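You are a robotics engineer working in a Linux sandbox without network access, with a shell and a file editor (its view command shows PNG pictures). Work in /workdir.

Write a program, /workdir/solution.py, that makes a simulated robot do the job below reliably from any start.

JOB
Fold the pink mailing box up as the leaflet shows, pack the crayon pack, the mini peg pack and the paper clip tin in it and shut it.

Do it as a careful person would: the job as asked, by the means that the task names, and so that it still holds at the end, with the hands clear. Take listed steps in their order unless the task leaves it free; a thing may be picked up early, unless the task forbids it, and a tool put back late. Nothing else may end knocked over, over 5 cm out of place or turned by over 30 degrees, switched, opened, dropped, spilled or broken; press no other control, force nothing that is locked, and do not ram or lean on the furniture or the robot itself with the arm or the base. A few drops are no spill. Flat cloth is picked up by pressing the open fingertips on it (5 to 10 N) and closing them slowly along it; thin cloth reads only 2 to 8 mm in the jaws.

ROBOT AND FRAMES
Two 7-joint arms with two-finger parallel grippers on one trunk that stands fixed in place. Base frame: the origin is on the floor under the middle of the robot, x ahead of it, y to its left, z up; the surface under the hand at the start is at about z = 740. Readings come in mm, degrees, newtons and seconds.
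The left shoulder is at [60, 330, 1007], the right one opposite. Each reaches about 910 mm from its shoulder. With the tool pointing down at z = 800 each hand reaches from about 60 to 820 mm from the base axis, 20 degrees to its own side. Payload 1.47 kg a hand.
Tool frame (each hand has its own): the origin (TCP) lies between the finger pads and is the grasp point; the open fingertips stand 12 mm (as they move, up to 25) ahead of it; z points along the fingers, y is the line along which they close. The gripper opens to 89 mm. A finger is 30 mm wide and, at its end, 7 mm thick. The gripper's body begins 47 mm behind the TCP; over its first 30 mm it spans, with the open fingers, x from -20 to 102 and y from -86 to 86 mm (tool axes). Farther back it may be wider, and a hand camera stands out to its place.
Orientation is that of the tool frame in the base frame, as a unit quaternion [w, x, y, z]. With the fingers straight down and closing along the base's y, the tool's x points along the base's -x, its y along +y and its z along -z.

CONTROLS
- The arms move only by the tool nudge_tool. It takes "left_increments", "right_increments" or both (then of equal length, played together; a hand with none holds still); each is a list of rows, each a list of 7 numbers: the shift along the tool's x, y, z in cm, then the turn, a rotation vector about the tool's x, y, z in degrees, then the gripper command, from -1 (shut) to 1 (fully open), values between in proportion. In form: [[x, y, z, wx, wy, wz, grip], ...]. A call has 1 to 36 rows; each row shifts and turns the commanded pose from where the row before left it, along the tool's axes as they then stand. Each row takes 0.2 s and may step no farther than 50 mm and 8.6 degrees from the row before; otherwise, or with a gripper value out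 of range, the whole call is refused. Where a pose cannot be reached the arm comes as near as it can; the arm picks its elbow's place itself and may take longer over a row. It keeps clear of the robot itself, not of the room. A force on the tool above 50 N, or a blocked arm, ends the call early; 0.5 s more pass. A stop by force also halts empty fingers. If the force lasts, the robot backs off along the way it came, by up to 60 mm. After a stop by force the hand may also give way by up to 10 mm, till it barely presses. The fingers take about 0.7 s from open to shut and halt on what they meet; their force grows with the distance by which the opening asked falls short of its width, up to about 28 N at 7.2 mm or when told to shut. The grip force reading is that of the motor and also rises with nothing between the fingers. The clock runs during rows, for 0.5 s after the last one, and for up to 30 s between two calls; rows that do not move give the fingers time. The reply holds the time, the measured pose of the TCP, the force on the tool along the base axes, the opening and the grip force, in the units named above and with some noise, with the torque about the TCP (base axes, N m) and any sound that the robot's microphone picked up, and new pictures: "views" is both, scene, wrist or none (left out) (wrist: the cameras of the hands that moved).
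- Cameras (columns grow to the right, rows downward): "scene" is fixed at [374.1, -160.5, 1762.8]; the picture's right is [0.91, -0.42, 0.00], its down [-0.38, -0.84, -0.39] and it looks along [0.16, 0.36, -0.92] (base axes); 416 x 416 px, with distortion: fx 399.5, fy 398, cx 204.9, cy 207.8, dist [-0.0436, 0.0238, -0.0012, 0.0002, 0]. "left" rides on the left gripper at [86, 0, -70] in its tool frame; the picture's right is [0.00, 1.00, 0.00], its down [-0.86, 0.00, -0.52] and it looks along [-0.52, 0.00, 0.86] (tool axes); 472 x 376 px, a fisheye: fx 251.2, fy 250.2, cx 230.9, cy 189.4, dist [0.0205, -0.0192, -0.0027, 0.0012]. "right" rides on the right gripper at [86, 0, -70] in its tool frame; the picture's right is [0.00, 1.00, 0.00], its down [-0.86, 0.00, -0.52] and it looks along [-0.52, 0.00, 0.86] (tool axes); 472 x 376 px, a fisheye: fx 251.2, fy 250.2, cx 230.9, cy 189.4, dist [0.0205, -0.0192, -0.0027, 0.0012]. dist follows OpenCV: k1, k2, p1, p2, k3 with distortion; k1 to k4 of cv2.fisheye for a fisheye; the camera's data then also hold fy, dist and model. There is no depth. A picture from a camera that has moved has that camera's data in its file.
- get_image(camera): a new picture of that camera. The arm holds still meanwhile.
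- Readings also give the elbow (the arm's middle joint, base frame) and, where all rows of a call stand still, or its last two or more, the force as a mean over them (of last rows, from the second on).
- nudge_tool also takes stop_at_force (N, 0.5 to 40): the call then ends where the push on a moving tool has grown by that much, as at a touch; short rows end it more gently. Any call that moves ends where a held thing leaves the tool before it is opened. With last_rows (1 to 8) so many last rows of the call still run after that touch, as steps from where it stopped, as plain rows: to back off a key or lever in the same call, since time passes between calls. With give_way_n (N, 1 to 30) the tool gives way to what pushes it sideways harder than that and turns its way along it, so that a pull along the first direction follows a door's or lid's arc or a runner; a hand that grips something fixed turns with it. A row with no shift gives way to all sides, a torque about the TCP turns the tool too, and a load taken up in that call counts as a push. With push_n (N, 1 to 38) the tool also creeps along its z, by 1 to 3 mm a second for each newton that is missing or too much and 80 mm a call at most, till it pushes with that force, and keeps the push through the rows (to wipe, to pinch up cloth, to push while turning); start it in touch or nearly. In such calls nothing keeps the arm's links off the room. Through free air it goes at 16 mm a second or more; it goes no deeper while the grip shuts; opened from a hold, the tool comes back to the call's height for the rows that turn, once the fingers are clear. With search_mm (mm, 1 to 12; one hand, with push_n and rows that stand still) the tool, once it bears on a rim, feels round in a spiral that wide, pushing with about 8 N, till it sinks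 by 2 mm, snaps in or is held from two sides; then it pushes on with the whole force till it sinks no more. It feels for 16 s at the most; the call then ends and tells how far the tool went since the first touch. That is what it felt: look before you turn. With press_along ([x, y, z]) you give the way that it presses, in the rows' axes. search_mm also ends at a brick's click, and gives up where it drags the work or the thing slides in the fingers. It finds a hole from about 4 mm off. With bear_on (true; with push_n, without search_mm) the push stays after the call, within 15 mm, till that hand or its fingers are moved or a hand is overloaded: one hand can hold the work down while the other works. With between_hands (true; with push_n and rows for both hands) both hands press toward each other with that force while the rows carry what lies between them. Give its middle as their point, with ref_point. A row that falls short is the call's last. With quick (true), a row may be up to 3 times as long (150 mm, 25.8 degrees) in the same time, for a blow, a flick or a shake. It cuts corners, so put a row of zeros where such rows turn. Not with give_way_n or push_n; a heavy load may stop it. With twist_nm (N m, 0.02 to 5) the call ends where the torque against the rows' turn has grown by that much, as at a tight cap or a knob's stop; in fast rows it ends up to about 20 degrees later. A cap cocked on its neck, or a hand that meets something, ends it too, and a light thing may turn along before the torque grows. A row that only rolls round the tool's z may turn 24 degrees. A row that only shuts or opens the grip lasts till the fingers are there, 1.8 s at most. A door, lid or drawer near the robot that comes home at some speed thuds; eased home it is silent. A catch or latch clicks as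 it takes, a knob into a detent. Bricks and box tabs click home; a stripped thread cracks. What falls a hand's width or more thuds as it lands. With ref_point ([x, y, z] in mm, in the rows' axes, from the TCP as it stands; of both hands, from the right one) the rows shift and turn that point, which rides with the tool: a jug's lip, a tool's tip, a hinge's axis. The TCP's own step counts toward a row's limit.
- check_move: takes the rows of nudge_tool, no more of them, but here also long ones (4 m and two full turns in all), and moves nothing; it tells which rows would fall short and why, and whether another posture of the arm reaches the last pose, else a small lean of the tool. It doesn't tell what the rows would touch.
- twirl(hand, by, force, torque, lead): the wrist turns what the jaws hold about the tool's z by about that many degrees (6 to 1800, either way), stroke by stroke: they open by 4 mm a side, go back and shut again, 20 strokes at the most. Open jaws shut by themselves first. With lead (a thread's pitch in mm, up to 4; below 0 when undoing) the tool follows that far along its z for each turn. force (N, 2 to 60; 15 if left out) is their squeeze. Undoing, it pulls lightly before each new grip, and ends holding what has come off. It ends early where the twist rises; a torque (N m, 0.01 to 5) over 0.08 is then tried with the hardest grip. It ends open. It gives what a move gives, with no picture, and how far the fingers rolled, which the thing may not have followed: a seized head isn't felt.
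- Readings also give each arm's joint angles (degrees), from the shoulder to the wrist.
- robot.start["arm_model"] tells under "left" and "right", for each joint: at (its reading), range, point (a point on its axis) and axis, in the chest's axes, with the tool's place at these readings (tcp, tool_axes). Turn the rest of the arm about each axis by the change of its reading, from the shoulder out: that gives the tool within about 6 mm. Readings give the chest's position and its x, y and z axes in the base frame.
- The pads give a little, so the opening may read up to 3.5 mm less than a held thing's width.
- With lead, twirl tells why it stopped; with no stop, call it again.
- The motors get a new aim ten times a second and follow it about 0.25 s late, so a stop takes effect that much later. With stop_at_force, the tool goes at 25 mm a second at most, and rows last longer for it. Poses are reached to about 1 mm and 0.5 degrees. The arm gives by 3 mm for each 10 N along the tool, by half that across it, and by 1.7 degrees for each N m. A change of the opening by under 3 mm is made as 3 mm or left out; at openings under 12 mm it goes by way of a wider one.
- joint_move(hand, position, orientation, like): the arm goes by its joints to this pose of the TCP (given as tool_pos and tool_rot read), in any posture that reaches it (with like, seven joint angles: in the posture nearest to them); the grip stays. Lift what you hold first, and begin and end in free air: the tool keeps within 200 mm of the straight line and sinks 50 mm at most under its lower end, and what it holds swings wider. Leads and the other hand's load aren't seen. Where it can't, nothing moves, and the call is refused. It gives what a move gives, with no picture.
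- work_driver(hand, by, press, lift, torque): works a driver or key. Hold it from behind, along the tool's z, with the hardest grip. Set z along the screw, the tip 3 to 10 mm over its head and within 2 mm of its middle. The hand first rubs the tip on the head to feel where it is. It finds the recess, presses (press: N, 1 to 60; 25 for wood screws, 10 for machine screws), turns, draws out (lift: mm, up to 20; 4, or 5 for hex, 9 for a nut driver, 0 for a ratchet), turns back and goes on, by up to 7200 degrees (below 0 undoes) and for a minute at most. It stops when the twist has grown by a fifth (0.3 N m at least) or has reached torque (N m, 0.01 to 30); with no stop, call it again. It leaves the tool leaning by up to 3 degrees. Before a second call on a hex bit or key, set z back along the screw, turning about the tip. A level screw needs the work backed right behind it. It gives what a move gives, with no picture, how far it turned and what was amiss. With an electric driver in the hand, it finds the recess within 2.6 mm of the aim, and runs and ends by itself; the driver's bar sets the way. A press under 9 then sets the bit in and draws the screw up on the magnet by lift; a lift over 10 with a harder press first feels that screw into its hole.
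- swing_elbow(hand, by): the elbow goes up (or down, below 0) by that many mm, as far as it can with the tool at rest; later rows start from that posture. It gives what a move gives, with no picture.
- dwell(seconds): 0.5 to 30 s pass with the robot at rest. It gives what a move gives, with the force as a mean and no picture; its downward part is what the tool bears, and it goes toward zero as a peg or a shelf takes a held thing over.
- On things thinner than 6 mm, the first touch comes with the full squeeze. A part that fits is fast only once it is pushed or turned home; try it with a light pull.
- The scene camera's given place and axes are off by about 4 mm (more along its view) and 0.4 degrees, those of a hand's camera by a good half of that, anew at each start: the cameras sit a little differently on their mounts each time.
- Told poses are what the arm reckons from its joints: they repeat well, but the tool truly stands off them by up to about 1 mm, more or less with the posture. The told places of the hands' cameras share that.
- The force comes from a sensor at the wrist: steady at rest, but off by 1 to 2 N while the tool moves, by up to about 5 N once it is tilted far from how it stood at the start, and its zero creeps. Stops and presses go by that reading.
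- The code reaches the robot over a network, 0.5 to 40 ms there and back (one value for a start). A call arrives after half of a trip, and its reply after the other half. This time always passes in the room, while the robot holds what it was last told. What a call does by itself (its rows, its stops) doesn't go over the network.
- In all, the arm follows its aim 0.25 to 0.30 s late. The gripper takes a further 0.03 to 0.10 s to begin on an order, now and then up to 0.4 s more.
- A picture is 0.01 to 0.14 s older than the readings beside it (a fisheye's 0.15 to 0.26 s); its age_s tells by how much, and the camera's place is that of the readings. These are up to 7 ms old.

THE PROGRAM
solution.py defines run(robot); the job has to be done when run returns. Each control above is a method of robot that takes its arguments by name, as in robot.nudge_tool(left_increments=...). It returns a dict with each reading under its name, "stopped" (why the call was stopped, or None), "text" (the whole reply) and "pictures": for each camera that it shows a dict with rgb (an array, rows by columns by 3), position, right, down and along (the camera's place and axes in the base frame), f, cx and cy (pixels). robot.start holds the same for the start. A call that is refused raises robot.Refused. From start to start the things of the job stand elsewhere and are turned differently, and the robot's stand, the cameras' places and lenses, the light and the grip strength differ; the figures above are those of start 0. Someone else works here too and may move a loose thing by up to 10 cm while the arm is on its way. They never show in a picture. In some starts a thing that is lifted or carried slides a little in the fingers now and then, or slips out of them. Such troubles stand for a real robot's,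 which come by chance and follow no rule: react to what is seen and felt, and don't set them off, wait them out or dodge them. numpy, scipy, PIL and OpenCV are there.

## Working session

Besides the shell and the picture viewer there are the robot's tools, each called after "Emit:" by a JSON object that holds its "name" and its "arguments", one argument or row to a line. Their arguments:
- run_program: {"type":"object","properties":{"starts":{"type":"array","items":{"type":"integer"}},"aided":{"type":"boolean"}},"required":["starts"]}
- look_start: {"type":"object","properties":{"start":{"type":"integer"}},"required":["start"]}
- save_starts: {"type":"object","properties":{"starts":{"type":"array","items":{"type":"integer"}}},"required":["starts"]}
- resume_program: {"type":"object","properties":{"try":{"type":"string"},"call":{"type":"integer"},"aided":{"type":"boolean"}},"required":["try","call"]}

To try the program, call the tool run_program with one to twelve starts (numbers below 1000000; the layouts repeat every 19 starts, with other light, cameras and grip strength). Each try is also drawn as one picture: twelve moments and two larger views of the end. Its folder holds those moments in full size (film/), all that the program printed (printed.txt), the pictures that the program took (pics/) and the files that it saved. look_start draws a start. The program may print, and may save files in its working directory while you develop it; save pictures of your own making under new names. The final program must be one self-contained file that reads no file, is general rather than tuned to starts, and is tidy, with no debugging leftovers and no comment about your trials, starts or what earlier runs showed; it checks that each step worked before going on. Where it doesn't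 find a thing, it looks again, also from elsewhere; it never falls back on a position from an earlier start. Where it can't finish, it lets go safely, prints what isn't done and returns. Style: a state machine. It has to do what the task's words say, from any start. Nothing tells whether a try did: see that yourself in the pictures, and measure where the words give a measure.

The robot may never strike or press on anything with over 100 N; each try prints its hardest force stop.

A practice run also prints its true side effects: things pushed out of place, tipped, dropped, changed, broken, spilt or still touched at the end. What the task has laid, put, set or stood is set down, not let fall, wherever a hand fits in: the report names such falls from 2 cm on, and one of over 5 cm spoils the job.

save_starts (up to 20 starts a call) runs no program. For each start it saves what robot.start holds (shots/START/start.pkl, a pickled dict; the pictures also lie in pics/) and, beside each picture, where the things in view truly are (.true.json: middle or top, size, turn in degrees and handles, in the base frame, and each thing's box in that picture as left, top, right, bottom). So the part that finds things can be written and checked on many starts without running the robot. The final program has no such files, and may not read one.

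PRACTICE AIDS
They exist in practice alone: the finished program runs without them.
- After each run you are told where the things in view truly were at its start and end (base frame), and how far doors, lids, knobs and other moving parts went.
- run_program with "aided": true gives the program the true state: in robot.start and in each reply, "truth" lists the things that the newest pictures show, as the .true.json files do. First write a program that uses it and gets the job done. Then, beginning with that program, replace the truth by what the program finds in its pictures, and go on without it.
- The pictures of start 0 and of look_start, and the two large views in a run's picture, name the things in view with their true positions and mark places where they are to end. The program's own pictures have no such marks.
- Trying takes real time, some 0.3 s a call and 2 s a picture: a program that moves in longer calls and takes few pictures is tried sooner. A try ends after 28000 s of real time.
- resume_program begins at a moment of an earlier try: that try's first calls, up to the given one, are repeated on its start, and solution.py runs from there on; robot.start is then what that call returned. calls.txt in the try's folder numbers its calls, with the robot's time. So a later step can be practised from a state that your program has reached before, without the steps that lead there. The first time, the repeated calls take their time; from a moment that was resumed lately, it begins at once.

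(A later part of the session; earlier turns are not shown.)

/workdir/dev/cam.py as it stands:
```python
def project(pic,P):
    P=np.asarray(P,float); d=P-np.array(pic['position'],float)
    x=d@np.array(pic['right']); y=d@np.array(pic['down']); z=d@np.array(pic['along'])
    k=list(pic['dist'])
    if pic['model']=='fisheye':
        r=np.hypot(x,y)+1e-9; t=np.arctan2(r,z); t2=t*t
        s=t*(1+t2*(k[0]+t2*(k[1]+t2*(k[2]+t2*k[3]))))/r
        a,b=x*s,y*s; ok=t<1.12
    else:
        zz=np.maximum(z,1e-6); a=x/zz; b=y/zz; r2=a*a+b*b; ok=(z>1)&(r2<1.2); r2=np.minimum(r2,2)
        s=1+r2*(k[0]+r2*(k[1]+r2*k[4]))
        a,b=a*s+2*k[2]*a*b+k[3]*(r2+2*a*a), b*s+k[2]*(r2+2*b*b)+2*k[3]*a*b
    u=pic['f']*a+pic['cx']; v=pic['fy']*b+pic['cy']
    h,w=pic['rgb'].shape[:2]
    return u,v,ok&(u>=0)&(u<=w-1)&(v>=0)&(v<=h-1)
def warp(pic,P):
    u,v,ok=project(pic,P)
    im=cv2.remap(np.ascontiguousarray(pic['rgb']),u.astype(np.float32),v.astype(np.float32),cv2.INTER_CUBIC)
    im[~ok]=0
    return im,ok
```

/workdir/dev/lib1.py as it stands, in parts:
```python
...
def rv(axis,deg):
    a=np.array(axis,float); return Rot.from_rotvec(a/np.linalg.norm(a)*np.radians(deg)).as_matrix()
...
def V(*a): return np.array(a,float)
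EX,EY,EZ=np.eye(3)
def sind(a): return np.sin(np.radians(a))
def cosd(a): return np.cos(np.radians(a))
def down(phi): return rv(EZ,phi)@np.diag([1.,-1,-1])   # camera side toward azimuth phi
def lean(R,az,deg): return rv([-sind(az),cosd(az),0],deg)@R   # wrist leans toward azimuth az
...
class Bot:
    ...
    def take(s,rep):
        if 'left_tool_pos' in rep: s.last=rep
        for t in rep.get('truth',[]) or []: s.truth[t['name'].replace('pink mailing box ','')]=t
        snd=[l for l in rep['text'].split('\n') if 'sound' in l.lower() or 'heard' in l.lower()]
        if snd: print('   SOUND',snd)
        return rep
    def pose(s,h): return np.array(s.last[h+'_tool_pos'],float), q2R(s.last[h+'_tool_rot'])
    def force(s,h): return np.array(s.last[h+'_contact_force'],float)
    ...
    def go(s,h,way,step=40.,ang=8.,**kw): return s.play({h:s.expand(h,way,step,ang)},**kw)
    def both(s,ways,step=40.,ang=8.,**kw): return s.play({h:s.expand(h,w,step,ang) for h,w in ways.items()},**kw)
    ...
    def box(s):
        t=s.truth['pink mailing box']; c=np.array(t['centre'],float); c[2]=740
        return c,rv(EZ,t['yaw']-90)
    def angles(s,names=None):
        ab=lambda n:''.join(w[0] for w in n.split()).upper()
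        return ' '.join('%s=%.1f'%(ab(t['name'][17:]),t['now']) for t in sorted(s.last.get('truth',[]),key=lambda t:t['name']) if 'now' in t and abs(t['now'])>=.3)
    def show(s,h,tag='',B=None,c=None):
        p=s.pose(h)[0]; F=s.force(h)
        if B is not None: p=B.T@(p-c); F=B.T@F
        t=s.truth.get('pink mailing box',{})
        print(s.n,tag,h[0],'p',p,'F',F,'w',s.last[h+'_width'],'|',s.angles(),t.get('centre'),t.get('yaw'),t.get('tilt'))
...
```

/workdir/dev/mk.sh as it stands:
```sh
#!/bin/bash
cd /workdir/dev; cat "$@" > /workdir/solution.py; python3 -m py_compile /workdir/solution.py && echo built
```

```bash
cd /workdir/dev; cat >> lib1.py <<'EOF'
    def hold(s,h,p,R,n=15):
        s.go(h,[(p+8*EZ,R)])
        s.go(h,[(p-10*EZ,R)],step=2,stop_at_force=2)
        s.go(h,[(s.cmd[h][0]-n/2.3*EZ,None),(None,None),(None,None)])
        for k in range(2):
            F=s.force(h)
            s.go(h,[(s.cmd[h][0]+V(F[0]/4,F[1]/4,(F[2]-n)/2.5),None),(None,None),(None,None)])
EOF
cat > e3.py <<'EOF'
def run(robot):
    b=Bot(robot); c,B=b.box()
    W=lambda *p:c+B@V(*p)
    def T(p,R,off): return (W(*p)-B@R@V(*off),B@R)
    sh=lambda h,t='':b.show(h,t,B,c)
    Rl=lean(down(-90),90,25)
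    Rr=down(0)
    b.both({'left':[(W(0,150,250),B@down(-135),-1),(W(0,150,250),B@Rl)],'right':[(W(0,-200,250),B@down(100),1),(W(0,-200,250),B@Rr)]})
    b.hold('left',*T((0,120,3),Rl,(-15,0,24.4)),n=20); sh('left')
    for tilt in (4,12,20):
        Rr=lean(down(0),-90,tilt)
        off=(0,44.5,12.2)
        e=(B.T@(b.box()[0]-c))[1]-138
        b.go('right',[T((0,e-3,30),Rr,off),T((0,e-3,8),Rr,off)])
        b.go('right',[T((0,e-3,-5),Rr,off)],step=2,stop_at_force=2)
        def tip():
            p,R=b.pose('right'); return (B.T@(p+R@V(*off)-c))[1:]
        print('tilt',tilt,'table',tip())
        for k in range(10):
            b.go('right',[(b.cmd['right'][0]+B@EY*0.9,None),(None,None),(None,None)]); print('in',tip(),(B.T@b.force('right'))[1:],b.angles())
            if -(B.T@b.force('right'))[1]>4: break
        for k in range(5):
            b.go('right',[(b.cmd['right'][0]+EZ*2+B@EY*(0.2+0.1*k),None),(None,None),(None,None)]); print('up',tip(),(B.T@b.force('right'))[1:],b.angles())
        b.go('right',[(b.cmd['right'][0]-B@EY*10,None)]); sh('left')
EOF
./mk.sh lib1.py cam.py kin.py e3.py
```

```text
built
```

Emit:
{"name": "run_program", "arguments": {
  "starts": [11],
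  "aided": true
}}

```text
start 11: the program ran to its end; ended at 79 s after 60 calls; force stops 0; side effects: parcel right side is still touched; picture: runs/007_start11/film.png
truly, at the start (base frame, mm): pink mailing box middle [465.0, -10.0, 741.0], turned 88.0 degrees; crayon pack middle [601.0, -243.0, 748.0], turned 169.0 degrees; pink mailing box inside top [463.0, -10.0, 743.0], turned 88.0 degrees; mini peg pack middle [699.0, 345.0, 748.0], turned 152.0 degrees; paper clip tin middle [719.0, -213.0, 748.0], turned 115.0 degrees; pink mailing box right side middle [469.0, 103.0, 741.0], turned to -0.0 degrees (shut 90.0, open 0.0); pink mailing box right back ear middle [377.0, 106.0, 741.0], turned to 0.0 degrees (shut 90.0, open 0.0); pink mailing box left side middle [461.0, -123.0, 741.0], turned to -0.0 degrees (shut 90.0, open 0.0); pink mailing box right front ear middle [561.0, 100.0, 741.0], turned to -0.0 degrees (shut 90.0, open 0.0); pink mailing box left back ear middle [368.0, -119.0, 741.0], turned to 0.0 degrees (shut 90.0, open 0.0); pink mailing box back wall middle [372.0, -6.0, 741.0], turned to -0.0 degrees (shut 90.0, open 0.0); pink mailing box right lid wing middle [284.0, 98.0, 741.0], turned to 0.0 degrees (shut 90.0, open 0.0); pink mailing box left front ear middle [553.0, -126.0, 741.0], turned to -0.0 degrees (shut 90.0, open 0.0); pink mailing box front wall middle [558.0, -13.0, 741.0], turned to -0.0 degrees (shut 90.0, open 0.0); pink mailing box left lid wing middle [277.0, -105.0, 741.0], turned to 0.0 degrees (shut 90.0, open 0.0); pink mailing box wall top middle [588.0, -14.0, 741.0], turned to -0.0 degrees (shut 90.0, open 0.0)
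truly, at the end (base frame, mm): pink mailing box middle [466.0, 6.0, 742.0], turned 88.0 degrees; crayon pack middle [601.0, -243.0, 748.0], turned 169.0 degrees; pink mailing box inside top [464.0, 6.0, 743.0], turned 88.0 degrees; mini peg pack middle [699.0, 345.0, 748.0], turned 152.0 degrees; paper clip tin middle [719.0, -213.0, 748.0], turned 115.0 degrees; pink mailing box right side middle [469.0, 119.0, 741.0], turned to 0.0 degrees (shut 90.0, open 0.0); pink mailing box left side middle [462.0, -107.0, 742.0], turned to -0.0 degrees (shut 90.0, open 0.0); pink mailing box right front ear middle [562.0, 116.0, 742.0], turned to 0.1 degrees (shut 90.0, open 0.0); pink mailing box left back ear middle [370.0, -104.0, 742.0], turned to 0.1 degrees (shut 90.0, open 0.0); pink mailing box right back ear middle [377.0, 122.0, 742.0], turned to 0.1 degrees (shut 90.0, open 0.0); pink mailing box left front ear middle [555.0, -110.0, 742.0], turned to 0.0 degrees (shut 90.0, open 0.0); pink mailing box front wall middle [559.0, 3.0, 742.0], turned to 0.0 degrees (shut 90.0, open 0.0); pink mailing box back wall middle [372.0, 9.0, 742.0], turned to -0.0 degrees (shut 90.0, open 0.0); pink mailing box wall top middle [589.0, 2.0, 742.0], turned to -0.0 degrees (shut 90.0, open 0.0); pink mailing box inner wall middle [618.0, 2.0, 742.0], turned to -0.0 degrees (shut 90.0, open 0.0); pink mailing box left lid wing middle [278.0, -90.0, 742.0], turned to 0.0 degrees (shut 90.0, open 0.0)
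truly, parts that move: pink mailing box right side turns from 90 (shut) to 0 (open) degrees: -0 at the start, -0.1 to 0.3 on the way, 0 at the end; pink mailing box right back ear turns from 90 (shut) to 0 (open) degrees: 0 at the start, 0 to 0.1 on the way, 0.1 at the end; pink mailing box left side turns from 90 (shut) to 0 (open) degrees: -0 at the start, -0 to 0.3 on the way, -0 at the end; pink mailing box right front ear turns from 90 (shut) to 0 (open) degrees: -0 at the start, -0 to 0.1 on the way, 0.1 at the end; pink mailing box left back ear turns from 90 (shut) to 0 (open) degrees: 0 at the start, 0 to 0.1 on the way, 0.1 at the end; pink mailing box back wall turns from 90 (shut) to 0 (open) degrees: -0 at the start, -0 to 0.1 on the way, -0 at the end; pink mailing box right lid wing turns from 90 (shut) to 0 (open) degrees: 0 at the start, 0 to 0.2 on the way, 0.2 at the end; pink mailing box left front ear turns from 90 (shut) to 0 (open) degrees: -0 at the start, -0 to 0.1 on the way, 0 at the end
6  l p [  0.5 116.5  30.7] F [-3.9  1.  20.1] w 0.0 |  [466.0, -10.0, 741.0] 88.0 0
tilt 4 table [-140.1    0.4]
in [-139.6    0.4] [0. 0.] 
in [-139.     0.4] [-1.2  0.1] 
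in [-138.7    0.4] [-2.  0.] 
in [-137.8    0.4] [-1.6  0.1] 
in [-136.3    0.5] [-1.5  0.3] 
in [-136.3    0.4] [-2.4  1.2] 
in [-135.     0.3] [-1.8  0.8] 
in [-134.7    0.2] [-3.1  2.7] 
in [-132.3    0.3] [-0.   0.7] 
in [-132.2    0.3] [-2.2  2.5] 
up [-131.4    1.9] [-0.9 -0.3] RS=0.3
up [-131.3    4.3] [-0.1 -0.1] LS=0.3
up [-131.2    5.4] [ 0.  -0.1] 
up [-130.5    7.3] [0. 0.] 
up [-129.7   10.4] [-0.1  0. ] 
24  l p [  0.9 116.6  31.1] F [ 0.8 -0.3  1.9] w 0.0 |  [466.0, -2.0, 741.0] 88.0 0
tilt 12 table [-133.4    1.2]
in [-132.6    1.1] [-0.1  0.3] 
in [-132.2    1.3] [-0.1  0.2] 
in [-131.3    1.1] [-0.1  0.2] 
in [-130.1    1.3] [-0.4  0.2] 
in [-129.     1.3] [-0.2  0.2] 
in [-127.8    1.5] [0.1 0.8] 
in [-127.1    1. ] [-0.5  0.2] 
in [-126.2    1.2] [-0.6  0.2] 
in [-125.    1.] [-0.6  0. ] 
in [-125.1    1. ] [-0.4  0.1] 
up [-123.7    3.5] [-0.1  0.2] 
up [-123.8    4.3] [-0.2 -0.1] 
up [-123.6    6.9] [-0.1 -0.1] 
up [-123.    9.] [-0.  0.] 
up [-122.9   10.6] [ 0.  -0.2] 
42  l p [  0.7 116.6  31.2] F [ 0.2 -0.5  0.3] w 0.0 |  [466.0, 4.0, 742.0] 88.0 0
tilt 20 table [-127.3    1.6]
in [-126.3    1.7] [-0.1  0.2] 
in [-125.1    2. ] [-0.1  0.4] 
in [-125.2    2. ] [-0.1  0.3] 
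in [-123.8    2.9] [-0.9  2.7] 
in [-123.6    3.2] [-1.7  3.2] 
in [-123.3    2.8] [-2.2  3.9] 
in [-122.4    3.1] [-1.8  3.6] 
in [-121.4    3.2] [-2.1  4. ] 
in [-119.9    3.3] [-2.1  4.1] 
in [-119.9    3.3] [-2.1  4. ] 
up [-118.7    4.3] [-1.5  2.7] 
up [-117.9    5.1] [-0.2  0.3] 
up [-117.8    7.2] [-0.2  0.1] 
up [-116.2    9.2] [-0.1  0. ] 
up [-116.4   11.1] [0.1 0. ] 
60  l p [  0.7 116.6  31.2] F [ 0.3 -0.5  0.3] w 0.0 |  [466.0, 6.0, 742.0] 88.0 0
```

```bash
cd /workdir/dev; python3 - <<'EOF'
s=open('lib1.py').read()
i=s.index('    def hold(')
s=s[:i]+'''    def hold(s,h,p,R,n=15):
        s.go(h,[(p+8*EZ,R)])
        s.go(h,[(p-10*EZ,R)],step=2,stop_at_force=2)
        s.go(h,[(None,None)]*6,push_n=n,bear_on=True,press_along=[float(x) for x in -R.T@EZ])
'''
open('lib1.py','w').write(s)
EOF
sed -i 's/for k in range(10):/for k in range(7):/' e3.py
./mk.sh lib1.py cam.py kin.py e3.py
```

```text
built
```

Emit:
{"name": "run_program", "arguments": {
  "starts": [11],
  "aided": true
}}

```text
start 11: the program ran to its end; ended at 60 s after 45 calls; force stops 0; side effects: parcel right side is still touched; picture: runs/008_start11/film.png
truly, at the start (base frame, mm): pink mailing box middle [465.0, -10.0, 741.0], turned 88.0 degrees; crayon pack middle [601.0, -243.0, 748.0], turned 169.0 degrees; pink mailing box inside top [463.0, -10.0, 743.0], turned 88.0 degrees; mini peg pack middle [699.0, 345.0, 748.0], turned 152.0 degrees; paper clip tin middle [719.0, -213.0, 748.0], turned 115.0 degrees; pink mailing box right side middle [469.0, 103.0, 741.0], turned to -0.0 degrees (shut 90.0, open 0.0); pink mailing box right back ear middle [377.0, 106.0, 741.0], turned to 0.0 degrees (shut 90.0, open 0.0); pink mailing box left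 side middle [461.0, -123.0, 741.0], turned to -0.0 degrees (shut 90.0, open 0.0); pink mailing box right front ear middle [561.0, 100.0, 741.0], turned to -0.0 degrees (shut 90.0, open 0.0); pink mailing box left back ear middle [368.0, -119.0, 741.0], turned to 0.0 degrees (shut 90.0, open 0.0); pink mailing box back wall middle [372.0, -6.0, 741.0], turned to -0.0 degrees (shut 90.0, open 0.0); pink mailing box right lid wing middle [284.0, 98.0, 741.0], turned to 0.0 degrees (shut 90.0, open 0.0); pink mailing box left front ear middle [553.0, -126.0, 741.0], turned to -0.0 degrees (shut 90.0, open 0.0); pink mailing box front wall middle [558.0, -13.0, 741.0], turned to -0.0 degrees (shut 90.0, open 0.0); pink mailing box left lid wing middle [277.0, -105.0, 741.0], turned to 0.0 degrees (shut 90.0, open 0.0); pink mailing box wall top middle [588.0, -14.0, 741.0], turned to -0.0 degrees (shut 90.0, open 0.0)
truly, at the end (base frame, mm): pink mailing box middle [466.0, -10.0, 741.0], turned 88.0 degrees; crayon pack middle [601.0, -243.0, 748.0], turned 169.0 degrees; pink mailing box inside top [464.0, -10.0, 743.0], turned 88.0 degrees; mini peg pack middle [699.0, 345.0, 748.0], turned 152.0 degrees; paper clip tin middle [719.0, -213.0, 748.0], turned 115.0 degrees; pink mailing box right side middle [471.0, 103.0, 741.0], turned to -0.1 degrees (shut 90.0, open 0.0); pink mailing box left side middle [462.0, -123.0, 742.0], turned to 1.1 degrees (shut 90.0, open 0.0); pink mailing box right front ear middle [563.0, 99.0, 742.0], turned to 0.1 degrees (shut 90.0, open 0.0); pink mailing box right back ear middle [378.0, 106.0, 742.0], turned to 0.2 degrees (shut 90.0, open 0.0); pink mailing box left back ear middle [369.0, -120.0, 742.0], turned to 0.0 degrees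 (shut 90.0, open 0.0); pink mailing box left front ear middle [554.0, -127.0, 742.0], turned to 0.0 degrees (shut 90.0, open 0.0); pink mailing box back wall middle [373.0, -7.0, 742.0], turned to 0.0 degrees (shut 90.0, open 0.0); pink mailing box front wall middle [559.0, -14.0, 742.0], turned to 0.0 degrees (shut 90.0, open 0.0); pink mailing box wall top middle [589.0, -15.0, 742.0], turned to -0.0 degrees (shut 90.0, open 0.0); pink mailing box left lid wing middle [278.0, -105.0, 742.0], turned to 0.0 degrees (shut 90.0, open 0.0); pink mailing box right lid wing middle [286.0, 98.0, 742.0], turned to 0.4 degrees (shut 90.0, open 0.0)
truly, parts that move: pink mailing box right side turns from 90 (shut) to 0 (open) degrees: -0 at the start, -0.1 to 2.2 on the way, -0.1 at the end; pink mailing box right back ear turns from 90 (shut) to 0 (open) degrees: 0 at the start, 0 to 0.2 on the way, 0.2 at the end; pink mailing box left side turns from 90 (shut) to 0 (open) degrees: -0 at the start, -0 to 1.9 on the way, 1.1 at the end; pink mailing box right front ear turns from 90 (shut) to 0 (open) degrees: -0 at the start, -0 to 0.1 on the way, 0.1 at the end; pink mailing box left back ear turns from 90 (shut) to 0 (open) degrees: 0 at the start, 0 to 0.1 on the way, 0 at the end; pink mailing box back wall turns from 90 (shut) to 0 (open) degrees: -0 at the start, -0 to 0.7 on the way, 0 at the end; pink mailing box right lid wing turns from 90 (shut) to 0 (open) degrees: 0 at the start, 0 to 0.4 on the way, 0.4 at the end; pink mailing box left front ear turns from 90 (shut) to 0 (open) degrees: -0 at the start, -0 to -0 on the way, 0 at the end
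4  l p [  1.4 116.3  30.7] F [-5.7  1.9 19.4] w 0.0 |  [465.0, -10.0, 741.0] 88.0 0
tilt 4 table [-139.3    2. ]
in [-139.3    2.1] [-0.2  0. ] 
in [-138.3    3.1] [-0.7  1.3] 
in [-137.3    2.8] [-1.4  2.7] 
in [-136.8    2.8] [-1.7  2.9] 
in [-136.4    2.9] [-1.7  3.2] 
in [-135.2    3. ] [-1.8  3.3] 
in [-134.4    3. ] [-1.9  3.2] 
up [-132.9    4. ] [-0.1 -0.1] 
up [-132.8    5.3] [-0.1  0.1] 
up [-132.6    8.2] [-0.1  0. ] 
up [-132.4    9.3] [0. 0.] 
up [-131.8   11.9] [0. 0.] 
19  l p [  1.8 116.1  30.7] F [-5.4  1.7 19.3] w 0.0 |  [466.0, -10.0, 742.0] 88.0 0
tilt 12 table [-142.2    1. ]
in [-140.7    1.1] [0.1 0. ] 
in [-139.6    1.2] [0.2 0.8] 
in [-139.7    1.2] [0.5 1. ] 
in [-139.3    1.1] [-2.8  0. ] 
in [-139.2    1.2] [-4.5  0.1] 
up [-139.2    2.9] [-4.5 -0.2] LS=0.7
up [-139.     4.3] [-5.2 -0.2] LS=0.9 RS=0.5
up [-138.7    6.5] [-5.2 -0.3] BW=0.3 LS=1.2 RS=1.0
up [-138.9    8.1] [-6.5 -0.1] BW=0.4 LS=1.6 RS=1.3
up [-138.6   10.7] [-6.6 -0.1] BW=0.6 LS=1.9 RS=1.9
32  l p [  2.1 116.2  30.8] F [-6.1  2.4 21.1] w 0.0 | LS=1.1 [466.0, -10.0, 741.0] 88.0 0
tilt 20 table [-139.9    1.7]
in [-139.4    1.7] [-0.2  0.1] LS=1.1
in [-139.1    1.6] [-1.   0.1] LS=1.1
in [-138.7    1.9] [-2.7 -0.1] LS=1.1
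in [-138.7    1.9] [-3.9  0. ] LS=1.1
in [-138.6    1.8] [-4.7  0.9] LS=1.0
up [-138.7    3.1] [-5.6 -0.1] LS=1.0 RS=0.3
up [-138.7    4.4] [-5.5 -0.3] LS=1.0 RS=0.6
up [-138.6    6.5] [-5.2 -0.3] BW=0.3 LS=1.0 RS=1.1
up [-138.5    8.6] [-5.3 -0.3] BW=0.5 LS=1.2 RS=1.7
up [-138.3   11.1] [-6.8 -0.2] BW=0.7 LS=1.7 RS=2.2
45  l p [  2.7 116.2  30.8] F [-5.5  1.8 19.4] w 0.0 | LS=1.1 RLW=0.4 [466.0, -10.0, 741.0] 88.0 0
```

```bash
cd /workdir/dev; cat > e3.py <<'EOF'
def run(robot):
    b=Bot(robot); c,B=b.box()
    W=lambda *p:c+B@V(*p)
    def T(p,R,off): return (W(*p)-B@R@V(*off),B@R)
    sh=lambda h,t='':b.show(h,t,B,c)
    Rl=lean(down(-90),90,30)
    Rr=lean(down(0),-90,12)
    b.both({'left':[(W(0,150,250),B@down(-135),-1),(W(0,150,250),B@lean(down(0),90,30))],'right':[(W(0,-200,250),B@down(100),1),(W(0,-200,250),B@Rr)]})
    Rl=lean(down(0),90,30)
    b.hold('left',*T((0,75,3),Rl,(0,-7,24.4)),n=20); sh('left')
    off=(0,44.5,12.2)
    e=-138
    b.go('right',[T((0,e-5,30),Rr,off),T((0,e-5,8),Rr,off)])
    b.go('right',[T((0,e-5,-5),Rr,off)],step=2,stop_at_force=2)
    def tip():
        p,R=b.pose('right'); return (B.T@(p+R@V(*off)-c))[1:]
    kw=dict(push_n=4,press_along=[float(x) for x in Rr.T@EY])
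    b.go('right',[(b.cmd['right'][0]+B@EY*12,None)],step=1,stop_at_force=2); print('edge',tip(),(B.T@b.force('right'))[1:])
    b.go('right',[(None,None)]*4,**kw); print('press',tip(),(B.T@b.force('right'))[1:])
    L=52.; a0=0
    for al in [5,10,20,30,45,60]:
        p0=b.cmd['right'][0]
        way=[(p0+B@V(0,L*(cosd(a0)-cosd(a)),L*(sind(a)-sind(a0))),None) for a in np.arange(a0+2.5,al+.1,2.5)]; a0=al
        kw['press_along']=[float(x) for x in Rr.T@V(0,cosd(al/2),-sind(al/2))]
        b.go('right',way,**kw); print('al',al,tip(),(B.T@b.force('right'))[1:],b.angles())
    b.go('right',[(b.cmd['right'][0]-B@V(0,35,0),None)],step=5); print('rel',b.angles())
    b.take(robot.dwell(seconds=5)); print('later',b.angles())
    for al in [75,90,105,120,135,150,165]:
        P=lambda a,r=40:(0,-86.5-r*cosd(a)-1.5*sind(a),1.5+r*sind(a)-1.5*cosd(a))
        now=b.truth['left side']['now']
        b.go('right',[T(P(a),Rr,off) for a in np.arange(max(now-15,25),al+.1,1)[::-1][::8][::-1]]+[(None,None)]*3,step=8)
        print('al',al,tip(),(B.T@b.force('right'))[1:],b.angles(),end=' ')
        b.go('right',[T(P(a),Rr,off) for a in np.arange(al,max(al-90,20),-8)],step=8); print('rel',b.angles(),end=' ')
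        b.take(robot.dwell(seconds=5)); print('later',b.angles())
    b.take(robot.dwell(seconds=30)); print('later',b.angles())
EOF
./mk.sh lib1.py cam.py kin.py e3.py
```

```text
built
```

Emit:
{"name": "run_program", "arguments": {
  "starts": [11],
  "aided": true
}}

```text
start 11: the program ran to its end; ended at 148 s after 38 calls; force stops 0; side effects: parcel is still touched; picture: runs/009_start11/film.png
truly, at the start (base frame, mm): pink mailing box middle [465.0, -10.0, 741.0], turned 88.0 degrees; crayon pack middle [601.0, -243.0, 748.0], turned 169.0 degrees; pink mailing box inside top [463.0, -10.0, 743.0], turned 88.0 degrees; mini peg pack middle [699.0, 345.0, 748.0], turned 152.0 degrees; paper clip tin middle [719.0, -213.0, 748.0], turned 115.0 degrees; pink mailing box right side middle [469.0, 103.0, 741.0], turned to -0.0 degrees (shut 90.0, open 0.0); pink mailing box right back ear middle [377.0, 106.0, 741.0], turned to 0.0 degrees (shut 90.0, open 0.0); pink mailing box left side middle [461.0, -123.0, 741.0], turned to -0.0 degrees (shut 90.0, open 0.0); pink mailing box right front ear middle [561.0, 100.0, 741.0], turned to -0.0 degrees (shut 90.0, open 0.0); pink mailing box left back ear middle [368.0, -119.0, 741.0], turned to 0.0 degrees (shut 90.0, open 0.0); pink mailing box back wall middle [372.0, -6.0, 741.0], turned to -0.0 degrees (shut 90.0, open 0.0); pink mailing box right lid wing middle [284.0, 98.0, 741.0], turned to 0.0 degrees (shut 90.0, open 0.0); pink mailing box left front ear middle [553.0, -126.0, 741.0], turned to -0.0 degrees (shut 90.0, open 0.0); pink mailing box front wall middle [558.0, -13.0, 741.0], turned to -0.0 degrees (shut 90.0, open 0.0); pink mailing box left lid wing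 middle [277.0, -105.0, 741.0], turned to 0.0 degrees (shut 90.0, open 0.0); pink mailing box wall top middle [588.0, -14.0, 741.0], turned to -0.0 degrees (shut 90.0, open 0.0)
truly, at the end (base frame, mm): pink mailing box middle [467.0, -11.0, 741.0], turned 88.0 degrees; crayon pack middle [601.0, -243.0, 748.0], turned 169.0 degrees; pink mailing box inside top [466.0, -11.0, 743.0], turned 88.0 degrees; mini peg pack middle [699.0, 345.0, 748.0], turned 152.0 degrees; paper clip tin middle [719.0, -213.0, 748.0], turned 115.0 degrees; pink mailing box right side middle [472.0, 102.0, 742.0], turned to 1.0 degrees (shut 90.0, open 0.0); pink mailing box left side middle [463.0, -124.0, 742.0], turned to -0.0 degrees (shut 90.0, open 0.0); pink mailing box right front ear middle [565.0, 98.0, 742.0], turned to 0.0 degrees (shut 90.0, open 0.0); pink mailing box right back ear middle [380.0, 105.0, 742.0], turned to 0.1 degrees (shut 90.0, open 0.0); pink mailing box back wall middle [374.0, -7.0, 742.0], turned to 0.1 degrees (shut 90.0, open 0.0); pink mailing box left back ear middle [370.0, -120.0, 742.0], turned to 0.0 degrees (shut 90.0, open 0.0); pink mailing box front wall middle [561.0, -15.0, 742.0], turned to 0.0 degrees (shut 90.0, open 0.0); pink mailing box left front ear middle [555.0, -128.0, 742.0], turned to -0.1 degrees (shut 90.0, open 0.0); pink mailing box wall top middle [590.0, -17.0, 742.0], turned to -0.0 degrees (shut 90.0, open 0.0); pink mailing box inner wall middle [620.0, -18.0, 742.0], turned to -0.0 degrees (shut 90.0, open 0.0); pink mailing box right lid wing middle [288.0, 98.0, 742.0], turned to 0.0 degrees (shut 90.0, open 0.0)
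truly, parts that move: pink mailing box right side turns from 90 (shut) to 0 (open) degrees: -0 at the start, -0 to 1.1 on the way, 1 at the end; pink mailing box right back ear turns from 90 (shut) to 0 (open) degrees: 0 at the start, 0 to 0.1 on the way, 0.1 at the end; pink mailing box left side turns from 90 (shut) to 0 (open) degrees: -0 at the start, -0 to 7.9 on the way, -0 at the end; pink mailing box right front ear turns from 90 (shut) to 0 (open) degrees: -0 at the start, -0 to -0 on the way, 0 at the end; pink mailing box left back ear turns from 90 (shut) to 0 (open) degrees: 0 at the start, 0 to 0 on the way, 0 at the end; pink mailing box back wall turns from 90 (shut) to 0 (open) degrees: -0 at the start, -0 to 0.1 on the way, 0.1 at the end; pink mailing box right lid wing turns from 90 (shut) to 0 (open) degrees: 0 at the start, 0 to 0 on the way, 0 at the end; pink mailing box left front ear turns from 90 (shut) to 0 (open) degrees: -0 at the start, -0.1 to -0 on the way, -0.1 at the end
4  l p [ 1.3 81.  24.5] F [-5.6  2.2 20.2] w 0.0 |  [465.0, -10.0, 741.0] 88.0 0
edge [-139.5    1.3] [-0.1  0. ]
press [-138.9    1. ] [-4.4  1.4]
al 5 [-138.8    4.4] [-4.1 -0.7] LS=3.6
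al 10 [-138.3    8.7] [-3.8 -1.5] LS=7.9
al 20 [-133.3   19. ] [ 0.  -0.1] RS=1.1
al 30 [-123.    24.9] [-0.   0.1] RS=1.1
al 45 [-105.8   32.3] [-0.1  0. ] RS=1.1
al 60 [-86.4  35.7] [-0.1  0. ] RS=1.1
rel RS=1.1
later RS=1.1
al 75 [-98.6  39.6] [-0.1  0. ] RS=1.1 rel RS=1.1 later RS=1.1
al 90 [-88.4  41.7] [-0.2  0.1] RS=1.1 rel RS=1.1 later RS=1.1
al 105 [-77.5  40.9] [-0.2  0.1] RS=1.1 rel RS=1.1 later RS=1.1
al 120 [-68.3  36.7] [-0.   0.1] RS=1.1 rel RS=1.1 later RS=1.1
al 135 [-59.8  30.6] [0.  0.2] RS=1.1 rel RS=1.1 later RS=1.1
al 150 [-53.   23.1] [-0.1  0.3] RS=1.1 rel RS=1.1 later RS=1.0
al 165 [-48.9  13.6] [0.1 0.5] RS=1.0 rel RS=1.0 later RS=1.0
later RS=1.0
```

```bash
cd /workdir/dev; python3 - <<'EOF'
s=open('e3.py').read()
s=s.replace("n=20); sh","n=30); sh").replace("push_n=4","push_n=12").replace("[5,10,20,30,45,60]","[5,10,15,20,25,30,35,45]").replace("cosd(al/2),-sind(al/2)","cosd(al-3),-sind(al-3)")
s=s.replace("for al in [75,90,105,120,135,150,165]:","for al in [60,75,90,105,120,135,150,165]:").replace("max(now-15,25)","max(now-15,12)").replace("max(al-90,20)","max(al-70,12)").replace("seconds=5","seconds=2")
s=s.replace("    for al in [60,75","    b.go('right',[T((0,-145,6),Rr,off)],step=8)\n    for al in [60,75")
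open('e3.py','w').write(s)
EOF
./mk.sh lib1.py cam.py kin.py e3.py
```

```text
built
```

Emit:
{"name": "run_program", "arguments": {
  "starts": [11],
  "aided": true
}}

```text
start 11: the program ran to its end; ended at 126 s after 44 calls; force stops 0; side effects: parcel is still touched; parcel left side is still touched; picture: runs/010_start11/film.png
truly, at the start (base frame, mm): pink mailing box middle [465.0, -10.0, 741.0], turned 88.0 degrees; crayon pack middle [601.0, -243.0, 748.0], turned 169.0 degrees; pink mailing box inside top [463.0, -10.0, 743.0], turned 88.0 degrees; mini peg pack middle [699.0, 345.0, 748.0], turned 152.0 degrees; paper clip tin middle [719.0, -213.0, 748.0], turned 115.0 degrees; pink mailing box right side middle [469.0, 103.0, 741.0], turned to -0.0 degrees (shut 90.0, open 0.0); pink mailing box right back ear middle [377.0, 106.0, 741.0], turned to 0.0 degrees (shut 90.0, open 0.0); pink mailing box left side middle [461.0, -123.0, 741.0], turned to -0.0 degrees (shut 90.0, open 0.0); pink mailing box right front ear middle [561.0, 100.0, 741.0], turned to -0.0 degrees (shut 90.0, open 0.0); pink mailing box left back ear middle [368.0, -119.0, 741.0], turned to 0.0 degrees (shut 90.0, open 0.0); pink mailing box back wall middle [372.0, -6.0, 741.0], turned to -0.0 degrees (shut 90.0, open 0.0); pink mailing box right lid wing middle [284.0, 98.0, 741.0], turned to 0.0 degrees (shut 90.0, open 0.0); pink mailing box left front ear middle [553.0, -126.0, 741.0], turned to -0.0 degrees (shut 90.0, open 0.0); pink mailing box front wall middle [558.0, -13.0, 741.0], turned to -0.0 degrees (shut 90.0, open 0.0); pink mailing box left lid wing middle [277.0, -105.0, 741.0], turned to 0.0 degrees (shut 90.0, open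 0.0); pink mailing box wall top middle [588.0, -14.0, 741.0], turned to -0.0 degrees (shut 90.0, open 0.0)
truly, at the end (base frame, mm): pink mailing box middle [470.0, -11.0, 741.0], turned 88.0 degrees; crayon pack middle [601.0, -243.0, 748.0], turned 169.0 degrees; pink mailing box inside top [468.0, -11.0, 743.0], turned 88.0 degrees; mini peg pack middle [699.0, 345.0, 748.0], turned 152.0 degrees; paper clip tin middle [719.0, -213.0, 748.0], turned 115.0 degrees; pink mailing box right side middle [474.0, 102.0, 742.0], turned to 0.6 degrees (shut 90.0, open 0.0); pink mailing box left side middle [467.0, -89.0, 767.0], turned to 108.7 degrees (shut 90.0, open 0.0); pink mailing box right front ear middle [566.0, 99.0, 742.0], turned to -0.0 degrees (shut 90.0, open 0.0); pink mailing box right back ear middle [382.0, 106.0, 742.0], turned to 0.2 degrees (shut 90.0, open 0.0); pink mailing box left back ear middle [379.0, -101.0, 772.0], turned to -34.2 degrees (shut 90.0, open 0.0); pink mailing box back wall middle [376.0, -7.0, 742.0], turned to 0.2 degrees (shut 90.0, open 0.0); pink mailing box left front ear middle [553.0, -108.0, 772.0], turned to -34.2 degrees (shut 90.0, open 0.0); pink mailing box front wall middle [563.0, -14.0, 742.0], turned to 0.0 degrees (shut 90.0, open 0.0); pink mailing box wall top middle [593.0, -16.0, 742.0], turned to -0.0 degrees (shut 90.0, open 0.0); pink mailing box inner wall middle [622.0, -17.0, 742.0], turned to -0.0 degrees (shut 90.0, open 0.0); pink mailing box right lid wing middle [289.0, 98.0, 742.0], turned to 0.0 degrees (shut 90.0, open 0.0)
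truly, parts that move: pink mailing box right side turns from 90 (shut) to 0 (open) degrees: -0 at the start, -0 to 0.6 on the way, 0.6 at the end; pink mailing box right back ear turns from 90 (shut) to 0 (open) degrees: 0 at the start, 0 to 0.2 on the way, 0.2 at the end; pink mailing box left side turns from 90 (shut) to 0 (open) degrees: -0 at the start, -0 to 159.4 on the way, 108.7 at the end; pink mailing box right front ear turns from 90 (shut) to 0 (open) degrees: -0 at the start, -0 to -0 on the way, -0 at the end; pink mailing box left back ear turns from 90 (shut) to 0 (open) degrees: 0 at the start, -71.4 to 0.1 on the way, -34.2 at the end; pink mailing box back wall turns from 90 (shut) to 0 (open) degrees: -0 at the start, -0 to 0.3 on the way, 0.2 at the end; pink mailing box right lid wing turns from 90 (shut) to 0 (open) degrees: 0 at the start, 0 to 0 on the way, 0 at the end; pink mailing box left front ear turns from 90 (shut) to 0 (open) degrees: -0 at the start, -71.5 to -0 on the way, -34.2 at the end
4  l p [ 1.4 80.5 24.2] F [-9.2  3.8 29.4] w 0.0 |  [466.0, -11.0, 741.0] 88.0 0
edge [-141.6    1.2] [-0.   0.1]
press [-139.2    0.8] [-11.8   3.1]
al 5 [-138.9    4. ] [-12.3  -0.1] LS=3.4
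al 10 [-138.1    8.8] [-12.3  -0.3] LS=8.6
al 15 [-137.2   13.4] [-12.   -0.3] LS=13.6
al 20 [-135.6   18. ] [-12.1   0.6] LS=19.1
al 25 [-133.5   22.6] [-13.    2.3] LS=24.5
al 30 [-131.1   27.7] [-11.6   2.9] LS=30.3
al 35 [-128.4   31.5] [-12.1   4.5] LS=35.4
al 45 [-120.8   39.6] [-10.5   6.9] LS=47.3
rel LS=18.5
later LS=18.5
al 60 [-102.1   32.8] [-2.4 -1.6] LS=69.7 RS=0.6 rel LS=45.8 RS=0.6 later LS=46.1 RS=0.6
al 75 [-93.3  36.9] [-3.4 -2. ] BW=0.3 LS=80.9 RS=0.6 rel LS=45.8 RS=0.6 later LS=45.7 RS=0.6
al 90 [-83.3  39.1] [-3.3 -1.1] LS=96.4 RS=0.6 rel LS=49.4 RS=0.6 later LS=49.4 RS=0.6
al 105 [-72.9  39.4] [-3.2 -0.2] LS=111.3 RS=0.6 rel LS=57.4 RS=0.6 later LS=57.6 RS=0.6
al 120 [-62.4  36.1] [-3.1  0.7] LS=125.8 RS=0.6 rel LS=68.3 RS=0.6 later LS=68.3 RS=0.6
al 135 [-55.   31.5] [-5.   2.5] LBE=-4.6 LFE=-4.7 LS=137.0 RS=0.6 rel LBE=-1.0 LFE=-1.0 LS=79.3 RS=0.6 later LBE=-1.0 LFE=-1.0 LS=79.6 RS=0.6
al 150 [-50.8  26.3] [-9.1  8.7] LBE=-25.4 LFE=-25.4 LS=146.1 RS=0.6 rel LBE=-9.6 LFE=-9.6 LS=94.6 RS=0.6 later LBE=-9.6 LFE=-9.6 LS=94.4 RS=0.6
al 165 [-45.7  17.6] [-8.6 10.8] LBE=-71.4 LFE=-71.5 LS=159.4 RS=0.6 rel LBE=-34.2 LFE=-34.2 LS=108.4 RS=0.6 later LBE=-34.2 LFE=-34.2 LS=108.5 RS=0.6
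later LBE=-34.2 LFE=-34.2 LS=108.7 RS=0.6
```

```bash
cd /workdir/dev; python3 - <<'EOF'
s=open('e3.py').read()
i=s.index("    for al in [60,75")
s=s[:i]+'''    P=lambda a,r=40:(0,-86.5-r*cosd(a)-1.5*sind(a),1.5+r*sind(a)-1.5*cosd(a))
    for al,t in [(60,0),(85,0),(85,0),(85,10),(105,0),(120,0),(120,0),(120,10),(120,30),(135,0),(150,0),(165,0),(165,10)]:
        b.go('right',[T(P(a),Rr,off) for a in np.arange(20,al+.1,1)[::-1][::8][::-1]]+[(None,None)]*2,step=8)
        if t: b.take(robot.dwell(seconds=t))
        print('al',al,t,(B.T@b.force('right'))[1:],b.angles(),end=' ')
        b.go('right',[T(P(a),Rr,off) for a in np.arange(al,20,-8)]+[T((0,-145,6),Rr,off)],step=8); print('rel',b.angles())
    b.take(robot.dwell(seconds=30)); print('later',b.angles())
'''
s=s.replace("; print('al',al,tip(),(B.T@b.force('right'))[1:],b.angles())","")
open('e3.py','w').write(s)
EOF
./mk.sh lib1.py cam.py kin.py e3.py
```

```text
built
```

Emit:
{"name": "run_program", "arguments": {
  "starts": [11],
  "aided": true
}}

```text
start 11: the program ran to its end; ended at 224 s after 50 calls; force stops 0; side effects: parcel is still touched; picture: runs/011_start11/film.png
truly, at the start (base frame, mm): pink mailing box middle [465.0, -10.0, 741.0], turned 88.0 degrees; crayon pack middle [601.0, -243.0, 748.0], turned 169.0 degrees; pink mailing box inside top [463.0, -10.0, 743.0], turned 88.0 degrees; mini peg pack middle [699.0, 345.0, 748.0], turned 152.0 degrees; paper clip tin middle [719.0, -213.0, 748.0], turned 115.0 degrees; pink mailing box right side middle [469.0, 103.0, 741.0], turned to -0.0 degrees (shut 90.0, open 0.0); pink mailing box right back ear middle [377.0, 106.0, 741.0], turned to 0.0 degrees (shut 90.0, open 0.0); pink mailing box left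 side middle [461.0, -123.0, 741.0], turned to -0.0 degrees (shut 90.0, open 0.0); pink mailing box right front ear middle [561.0, 100.0, 741.0], turned to -0.0 degrees (shut 90.0, open 0.0); pink mailing box left back ear middle [368.0, -119.0, 741.0], turned to 0.0 degrees (shut 90.0, open 0.0); pink mailing box back wall middle [372.0, -6.0, 741.0], turned to -0.0 degrees (shut 90.0, open 0.0); pink mailing box right lid wing middle [284.0, 98.0, 741.0], turned to 0.0 degrees (shut 90.0, open 0.0); pink mailing box left front ear middle [553.0, -126.0, 741.0], turned to -0.0 degrees (shut 90.0, open 0.0); pink mailing box front wall middle [558.0, -13.0, 741.0], turned to -0.0 degrees (shut 90.0, open 0.0); pink mailing box left lid wing middle [277.0, -105.0, 741.0], turned to 0.0 degrees (shut 90.0, open 0.0); pink mailing box wall top middle [588.0, -14.0, 741.0], turned to -0.0 degrees (shut 90.0, open 0.0)
truly, at the end (base frame, mm): pink mailing box middle [470.0, -11.0, 741.0], turned 88.0 degrees; crayon pack middle [601.0, -243.0, 748.0], turned 169.0 degrees; pink mailing box inside top [468.0, -11.0, 743.0], turned 88.0 degrees; mini peg pack middle [699.0, 345.0, 748.0], turned 152.0 degrees; paper clip tin middle [719.0, -213.0, 748.0], turned 115.0 degrees; pink mailing box left side middle [467.0, -95.0, 768.0], turned to 95.7 degrees (shut 90.0, open 0.0); pink mailing box right side middle [475.0, 102.0, 742.0], turned to 0.5 degrees (shut 90.0, open 0.0); pink mailing box left back ear middle [382.0, -112.0, 770.0], turned to -43.4 degrees (shut 90.0, open 0.0); pink mailing box left front ear middle [550.0, -118.0, 770.0], turned to -43.4 degrees (shut 90.0, open 0.0); pink mailing box right front ear middle [567.0, 98.0, 742.0], turned to -0.0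 degrees (shut 90.0, open 0.0); pink mailing box right back ear middle [382.0, 105.0, 742.0], turned to 0.2 degrees (shut 90.0, open 0.0); pink mailing box front wall middle [563.0, -15.0, 742.0], turned to 0.0 degrees (shut 90.0, open 0.0); pink mailing box back wall middle [377.0, -8.0, 742.0], turned to 0.2 degrees (shut 90.0, open 0.0); pink mailing box wall top middle [593.0, -16.0, 742.0], turned to -0.0 degrees (shut 90.0, open 0.0); pink mailing box inner wall middle [623.0, -17.0, 742.0], turned to -0.0 degrees (shut 90.0, open 0.0); pink mailing box left lid wing middle [282.0, -106.0, 742.0], turned to -0.0 degrees (shut 90.0, open 0.0)
truly, parts that move: pink mailing box right side turns from 90 (shut) to 0 (open) degrees: -0 at the start, -0 to 0.5 on the way, 0.5 at the end; pink mailing box right back ear turns from 90 (shut) to 0 (open) degrees: 0 at the start, 0 to 0.2 on the way, 0.2 at the end; pink mailing box left side turns from 90 (shut) to 0 (open) degrees: -0 at the start, -0 to 160.3 on the way, 95.7 at the end; pink mailing box right front ear turns from 90 (shut) to 0 (open) degrees: -0 at the start, -0 to -0 on the way, -0 at the end; pink mailing box left back ear turns from 90 (shut) to 0 (open) degrees: 0 at the start, -76.4 to 0 on the way, -43.4 at the end; pink mailing box back wall turns from 90 (shut) to 0 (open) degrees: -0 at the start, -0 to 0.2 on the way, 0.2 at the end; pink mailing box right lid wing turns from 90 (shut) to 0 (open) degrees: 0 at the start, 0 to 0 on the way, 0 at the end; pink mailing box left front ear turns from 90 (shut) to 0 (open) degrees: -0 at the start, -76.4 to -0 on the way, -43.4 at the end
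4  l p [ 1.6 80.9 24.2] F [-9.4  4.2 29.4] w 0.0 |  [466.0, -10.0, 741.0] 88.0 0
edge [-139.5    1.3] [-1.1  0.1]
press [-138.9    1.1] [-10.7   2.5]
rel LS=18.6
later LS=18.6
al 60 0 [-2.  -1.7] LS=69.7 RS=0.5 rel LS=33.6 RS=0.5
al 85 0 [-3.1 -1.5] LS=92.1 RS=0.5 rel LS=45.8 RS=0.5
al 85 0 [-3.  -1.3] LS=92.1 RS=0.5 rel LS=48.5 RS=0.5
al 85 10 [-2.8 -0.9] LS=91.7 RS=0.5 rel LS=52.8 RS=0.5
al 105 0 [-3.  -0.1] LS=112.3 RS=0.5 rel LS=58.8 RS=0.5
al 120 0 [-1.7  1.4] LS=127.4 RS=0.5 rel LS=66.1 RS=0.5
al 120 0 [-2.2  0.8] LS=127.5 RS=0.5 rel LS=69.5 RS=0.5
al 120 10 [-1.7  1.5] LS=126.5 RS=0.5 rel LS=74.5 RS=0.5
al 120 30 [-1.6  1.5] LS=127.0 RS=0.5 rel LS=75.0 RS=0.5
al 135 0 [-5.2  4.3] LBE=-7.0 LFE=-7.0 LS=138.3 RS=0.5 rel LBE=-0.9 LFE=-0.9 LS=78.2 RS=0.5
al 150 0 [-10.5   9.9] LBE=-25.7 LFE=-25.7 LS=146.4 RS=0.5 rel LBE=-10.2 LFE=-10.2 LS=82.3 RS=0.5
al 165 0 [-9.3 12.7] LBE=-72.5 LFE=-72.5 LS=159.8 RS=0.5 rel LBE=-34.8 LFE=-34.9 LS=87.8 RS=0.5
al 165 10 [-7.7 12.1] LBE=-76.4 LFE=-76.4 LS=160.3 RS=0.5 rel LBE=-43.4 LFE=-43.5 LS=95.7 RS=0.5
later LBE=-43.4 LFE=-43.4 LS=95.7 RS=0.5
```

```bash
cd /workdir/dev; cat > e4.py <<'EOF'
def run(robot):
    b=Bot(robot); c,B=b.box()
    W=lambda *p:c+B@V(*p)
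    def T(p,R,off): return (W(*p)-B@R@V(*off),B@R)
    sh=lambda h,t='':b.show(h,t,B,c)
    b.both({'left':[(W(0,350,250),B@down(-135),-1),(W(0,350,250),B@down(0))],'right':[(W(0,-100,250),B@down(100),1),(W(0,-100,250),B@down(0))]})
    for g,R,off in [(1,down(0),(0,0,12.2)),(-1,down(0),(0,0,24.4)),(-1,lean(down(0),180,20),(-15,0,24.4))]:
      for n in (3,10):
        b.go('right',[T((-30,0,15),R,off)+(g,),(None,None),(None,None)])
        b.go('right',[T((-30,0,-5),R,off)],step=2,stop_at_force=2)
        kw=dict(push_n=n,press_along=[float(x) for x in -R.T@EZ])
        b.go('right',[(None,None)]*3,**kw); sh('right','n%d'%n)
        p,Rc=b.cmd['right']
        b.go('right',[(p+V(0,-30,0),None)],step=4,**kw); sh('right')
        p,Rc=b.cmd['right']
        if g>0: b.go('right',[(p,rv(EZ,15)@Rc)],ang=3,**kw); sh('right')
        b.go('right',[(p+EZ*15,None)])
EOF
./mk.sh lib1.py cam.py kin.py e4.py
```

```text
built
```

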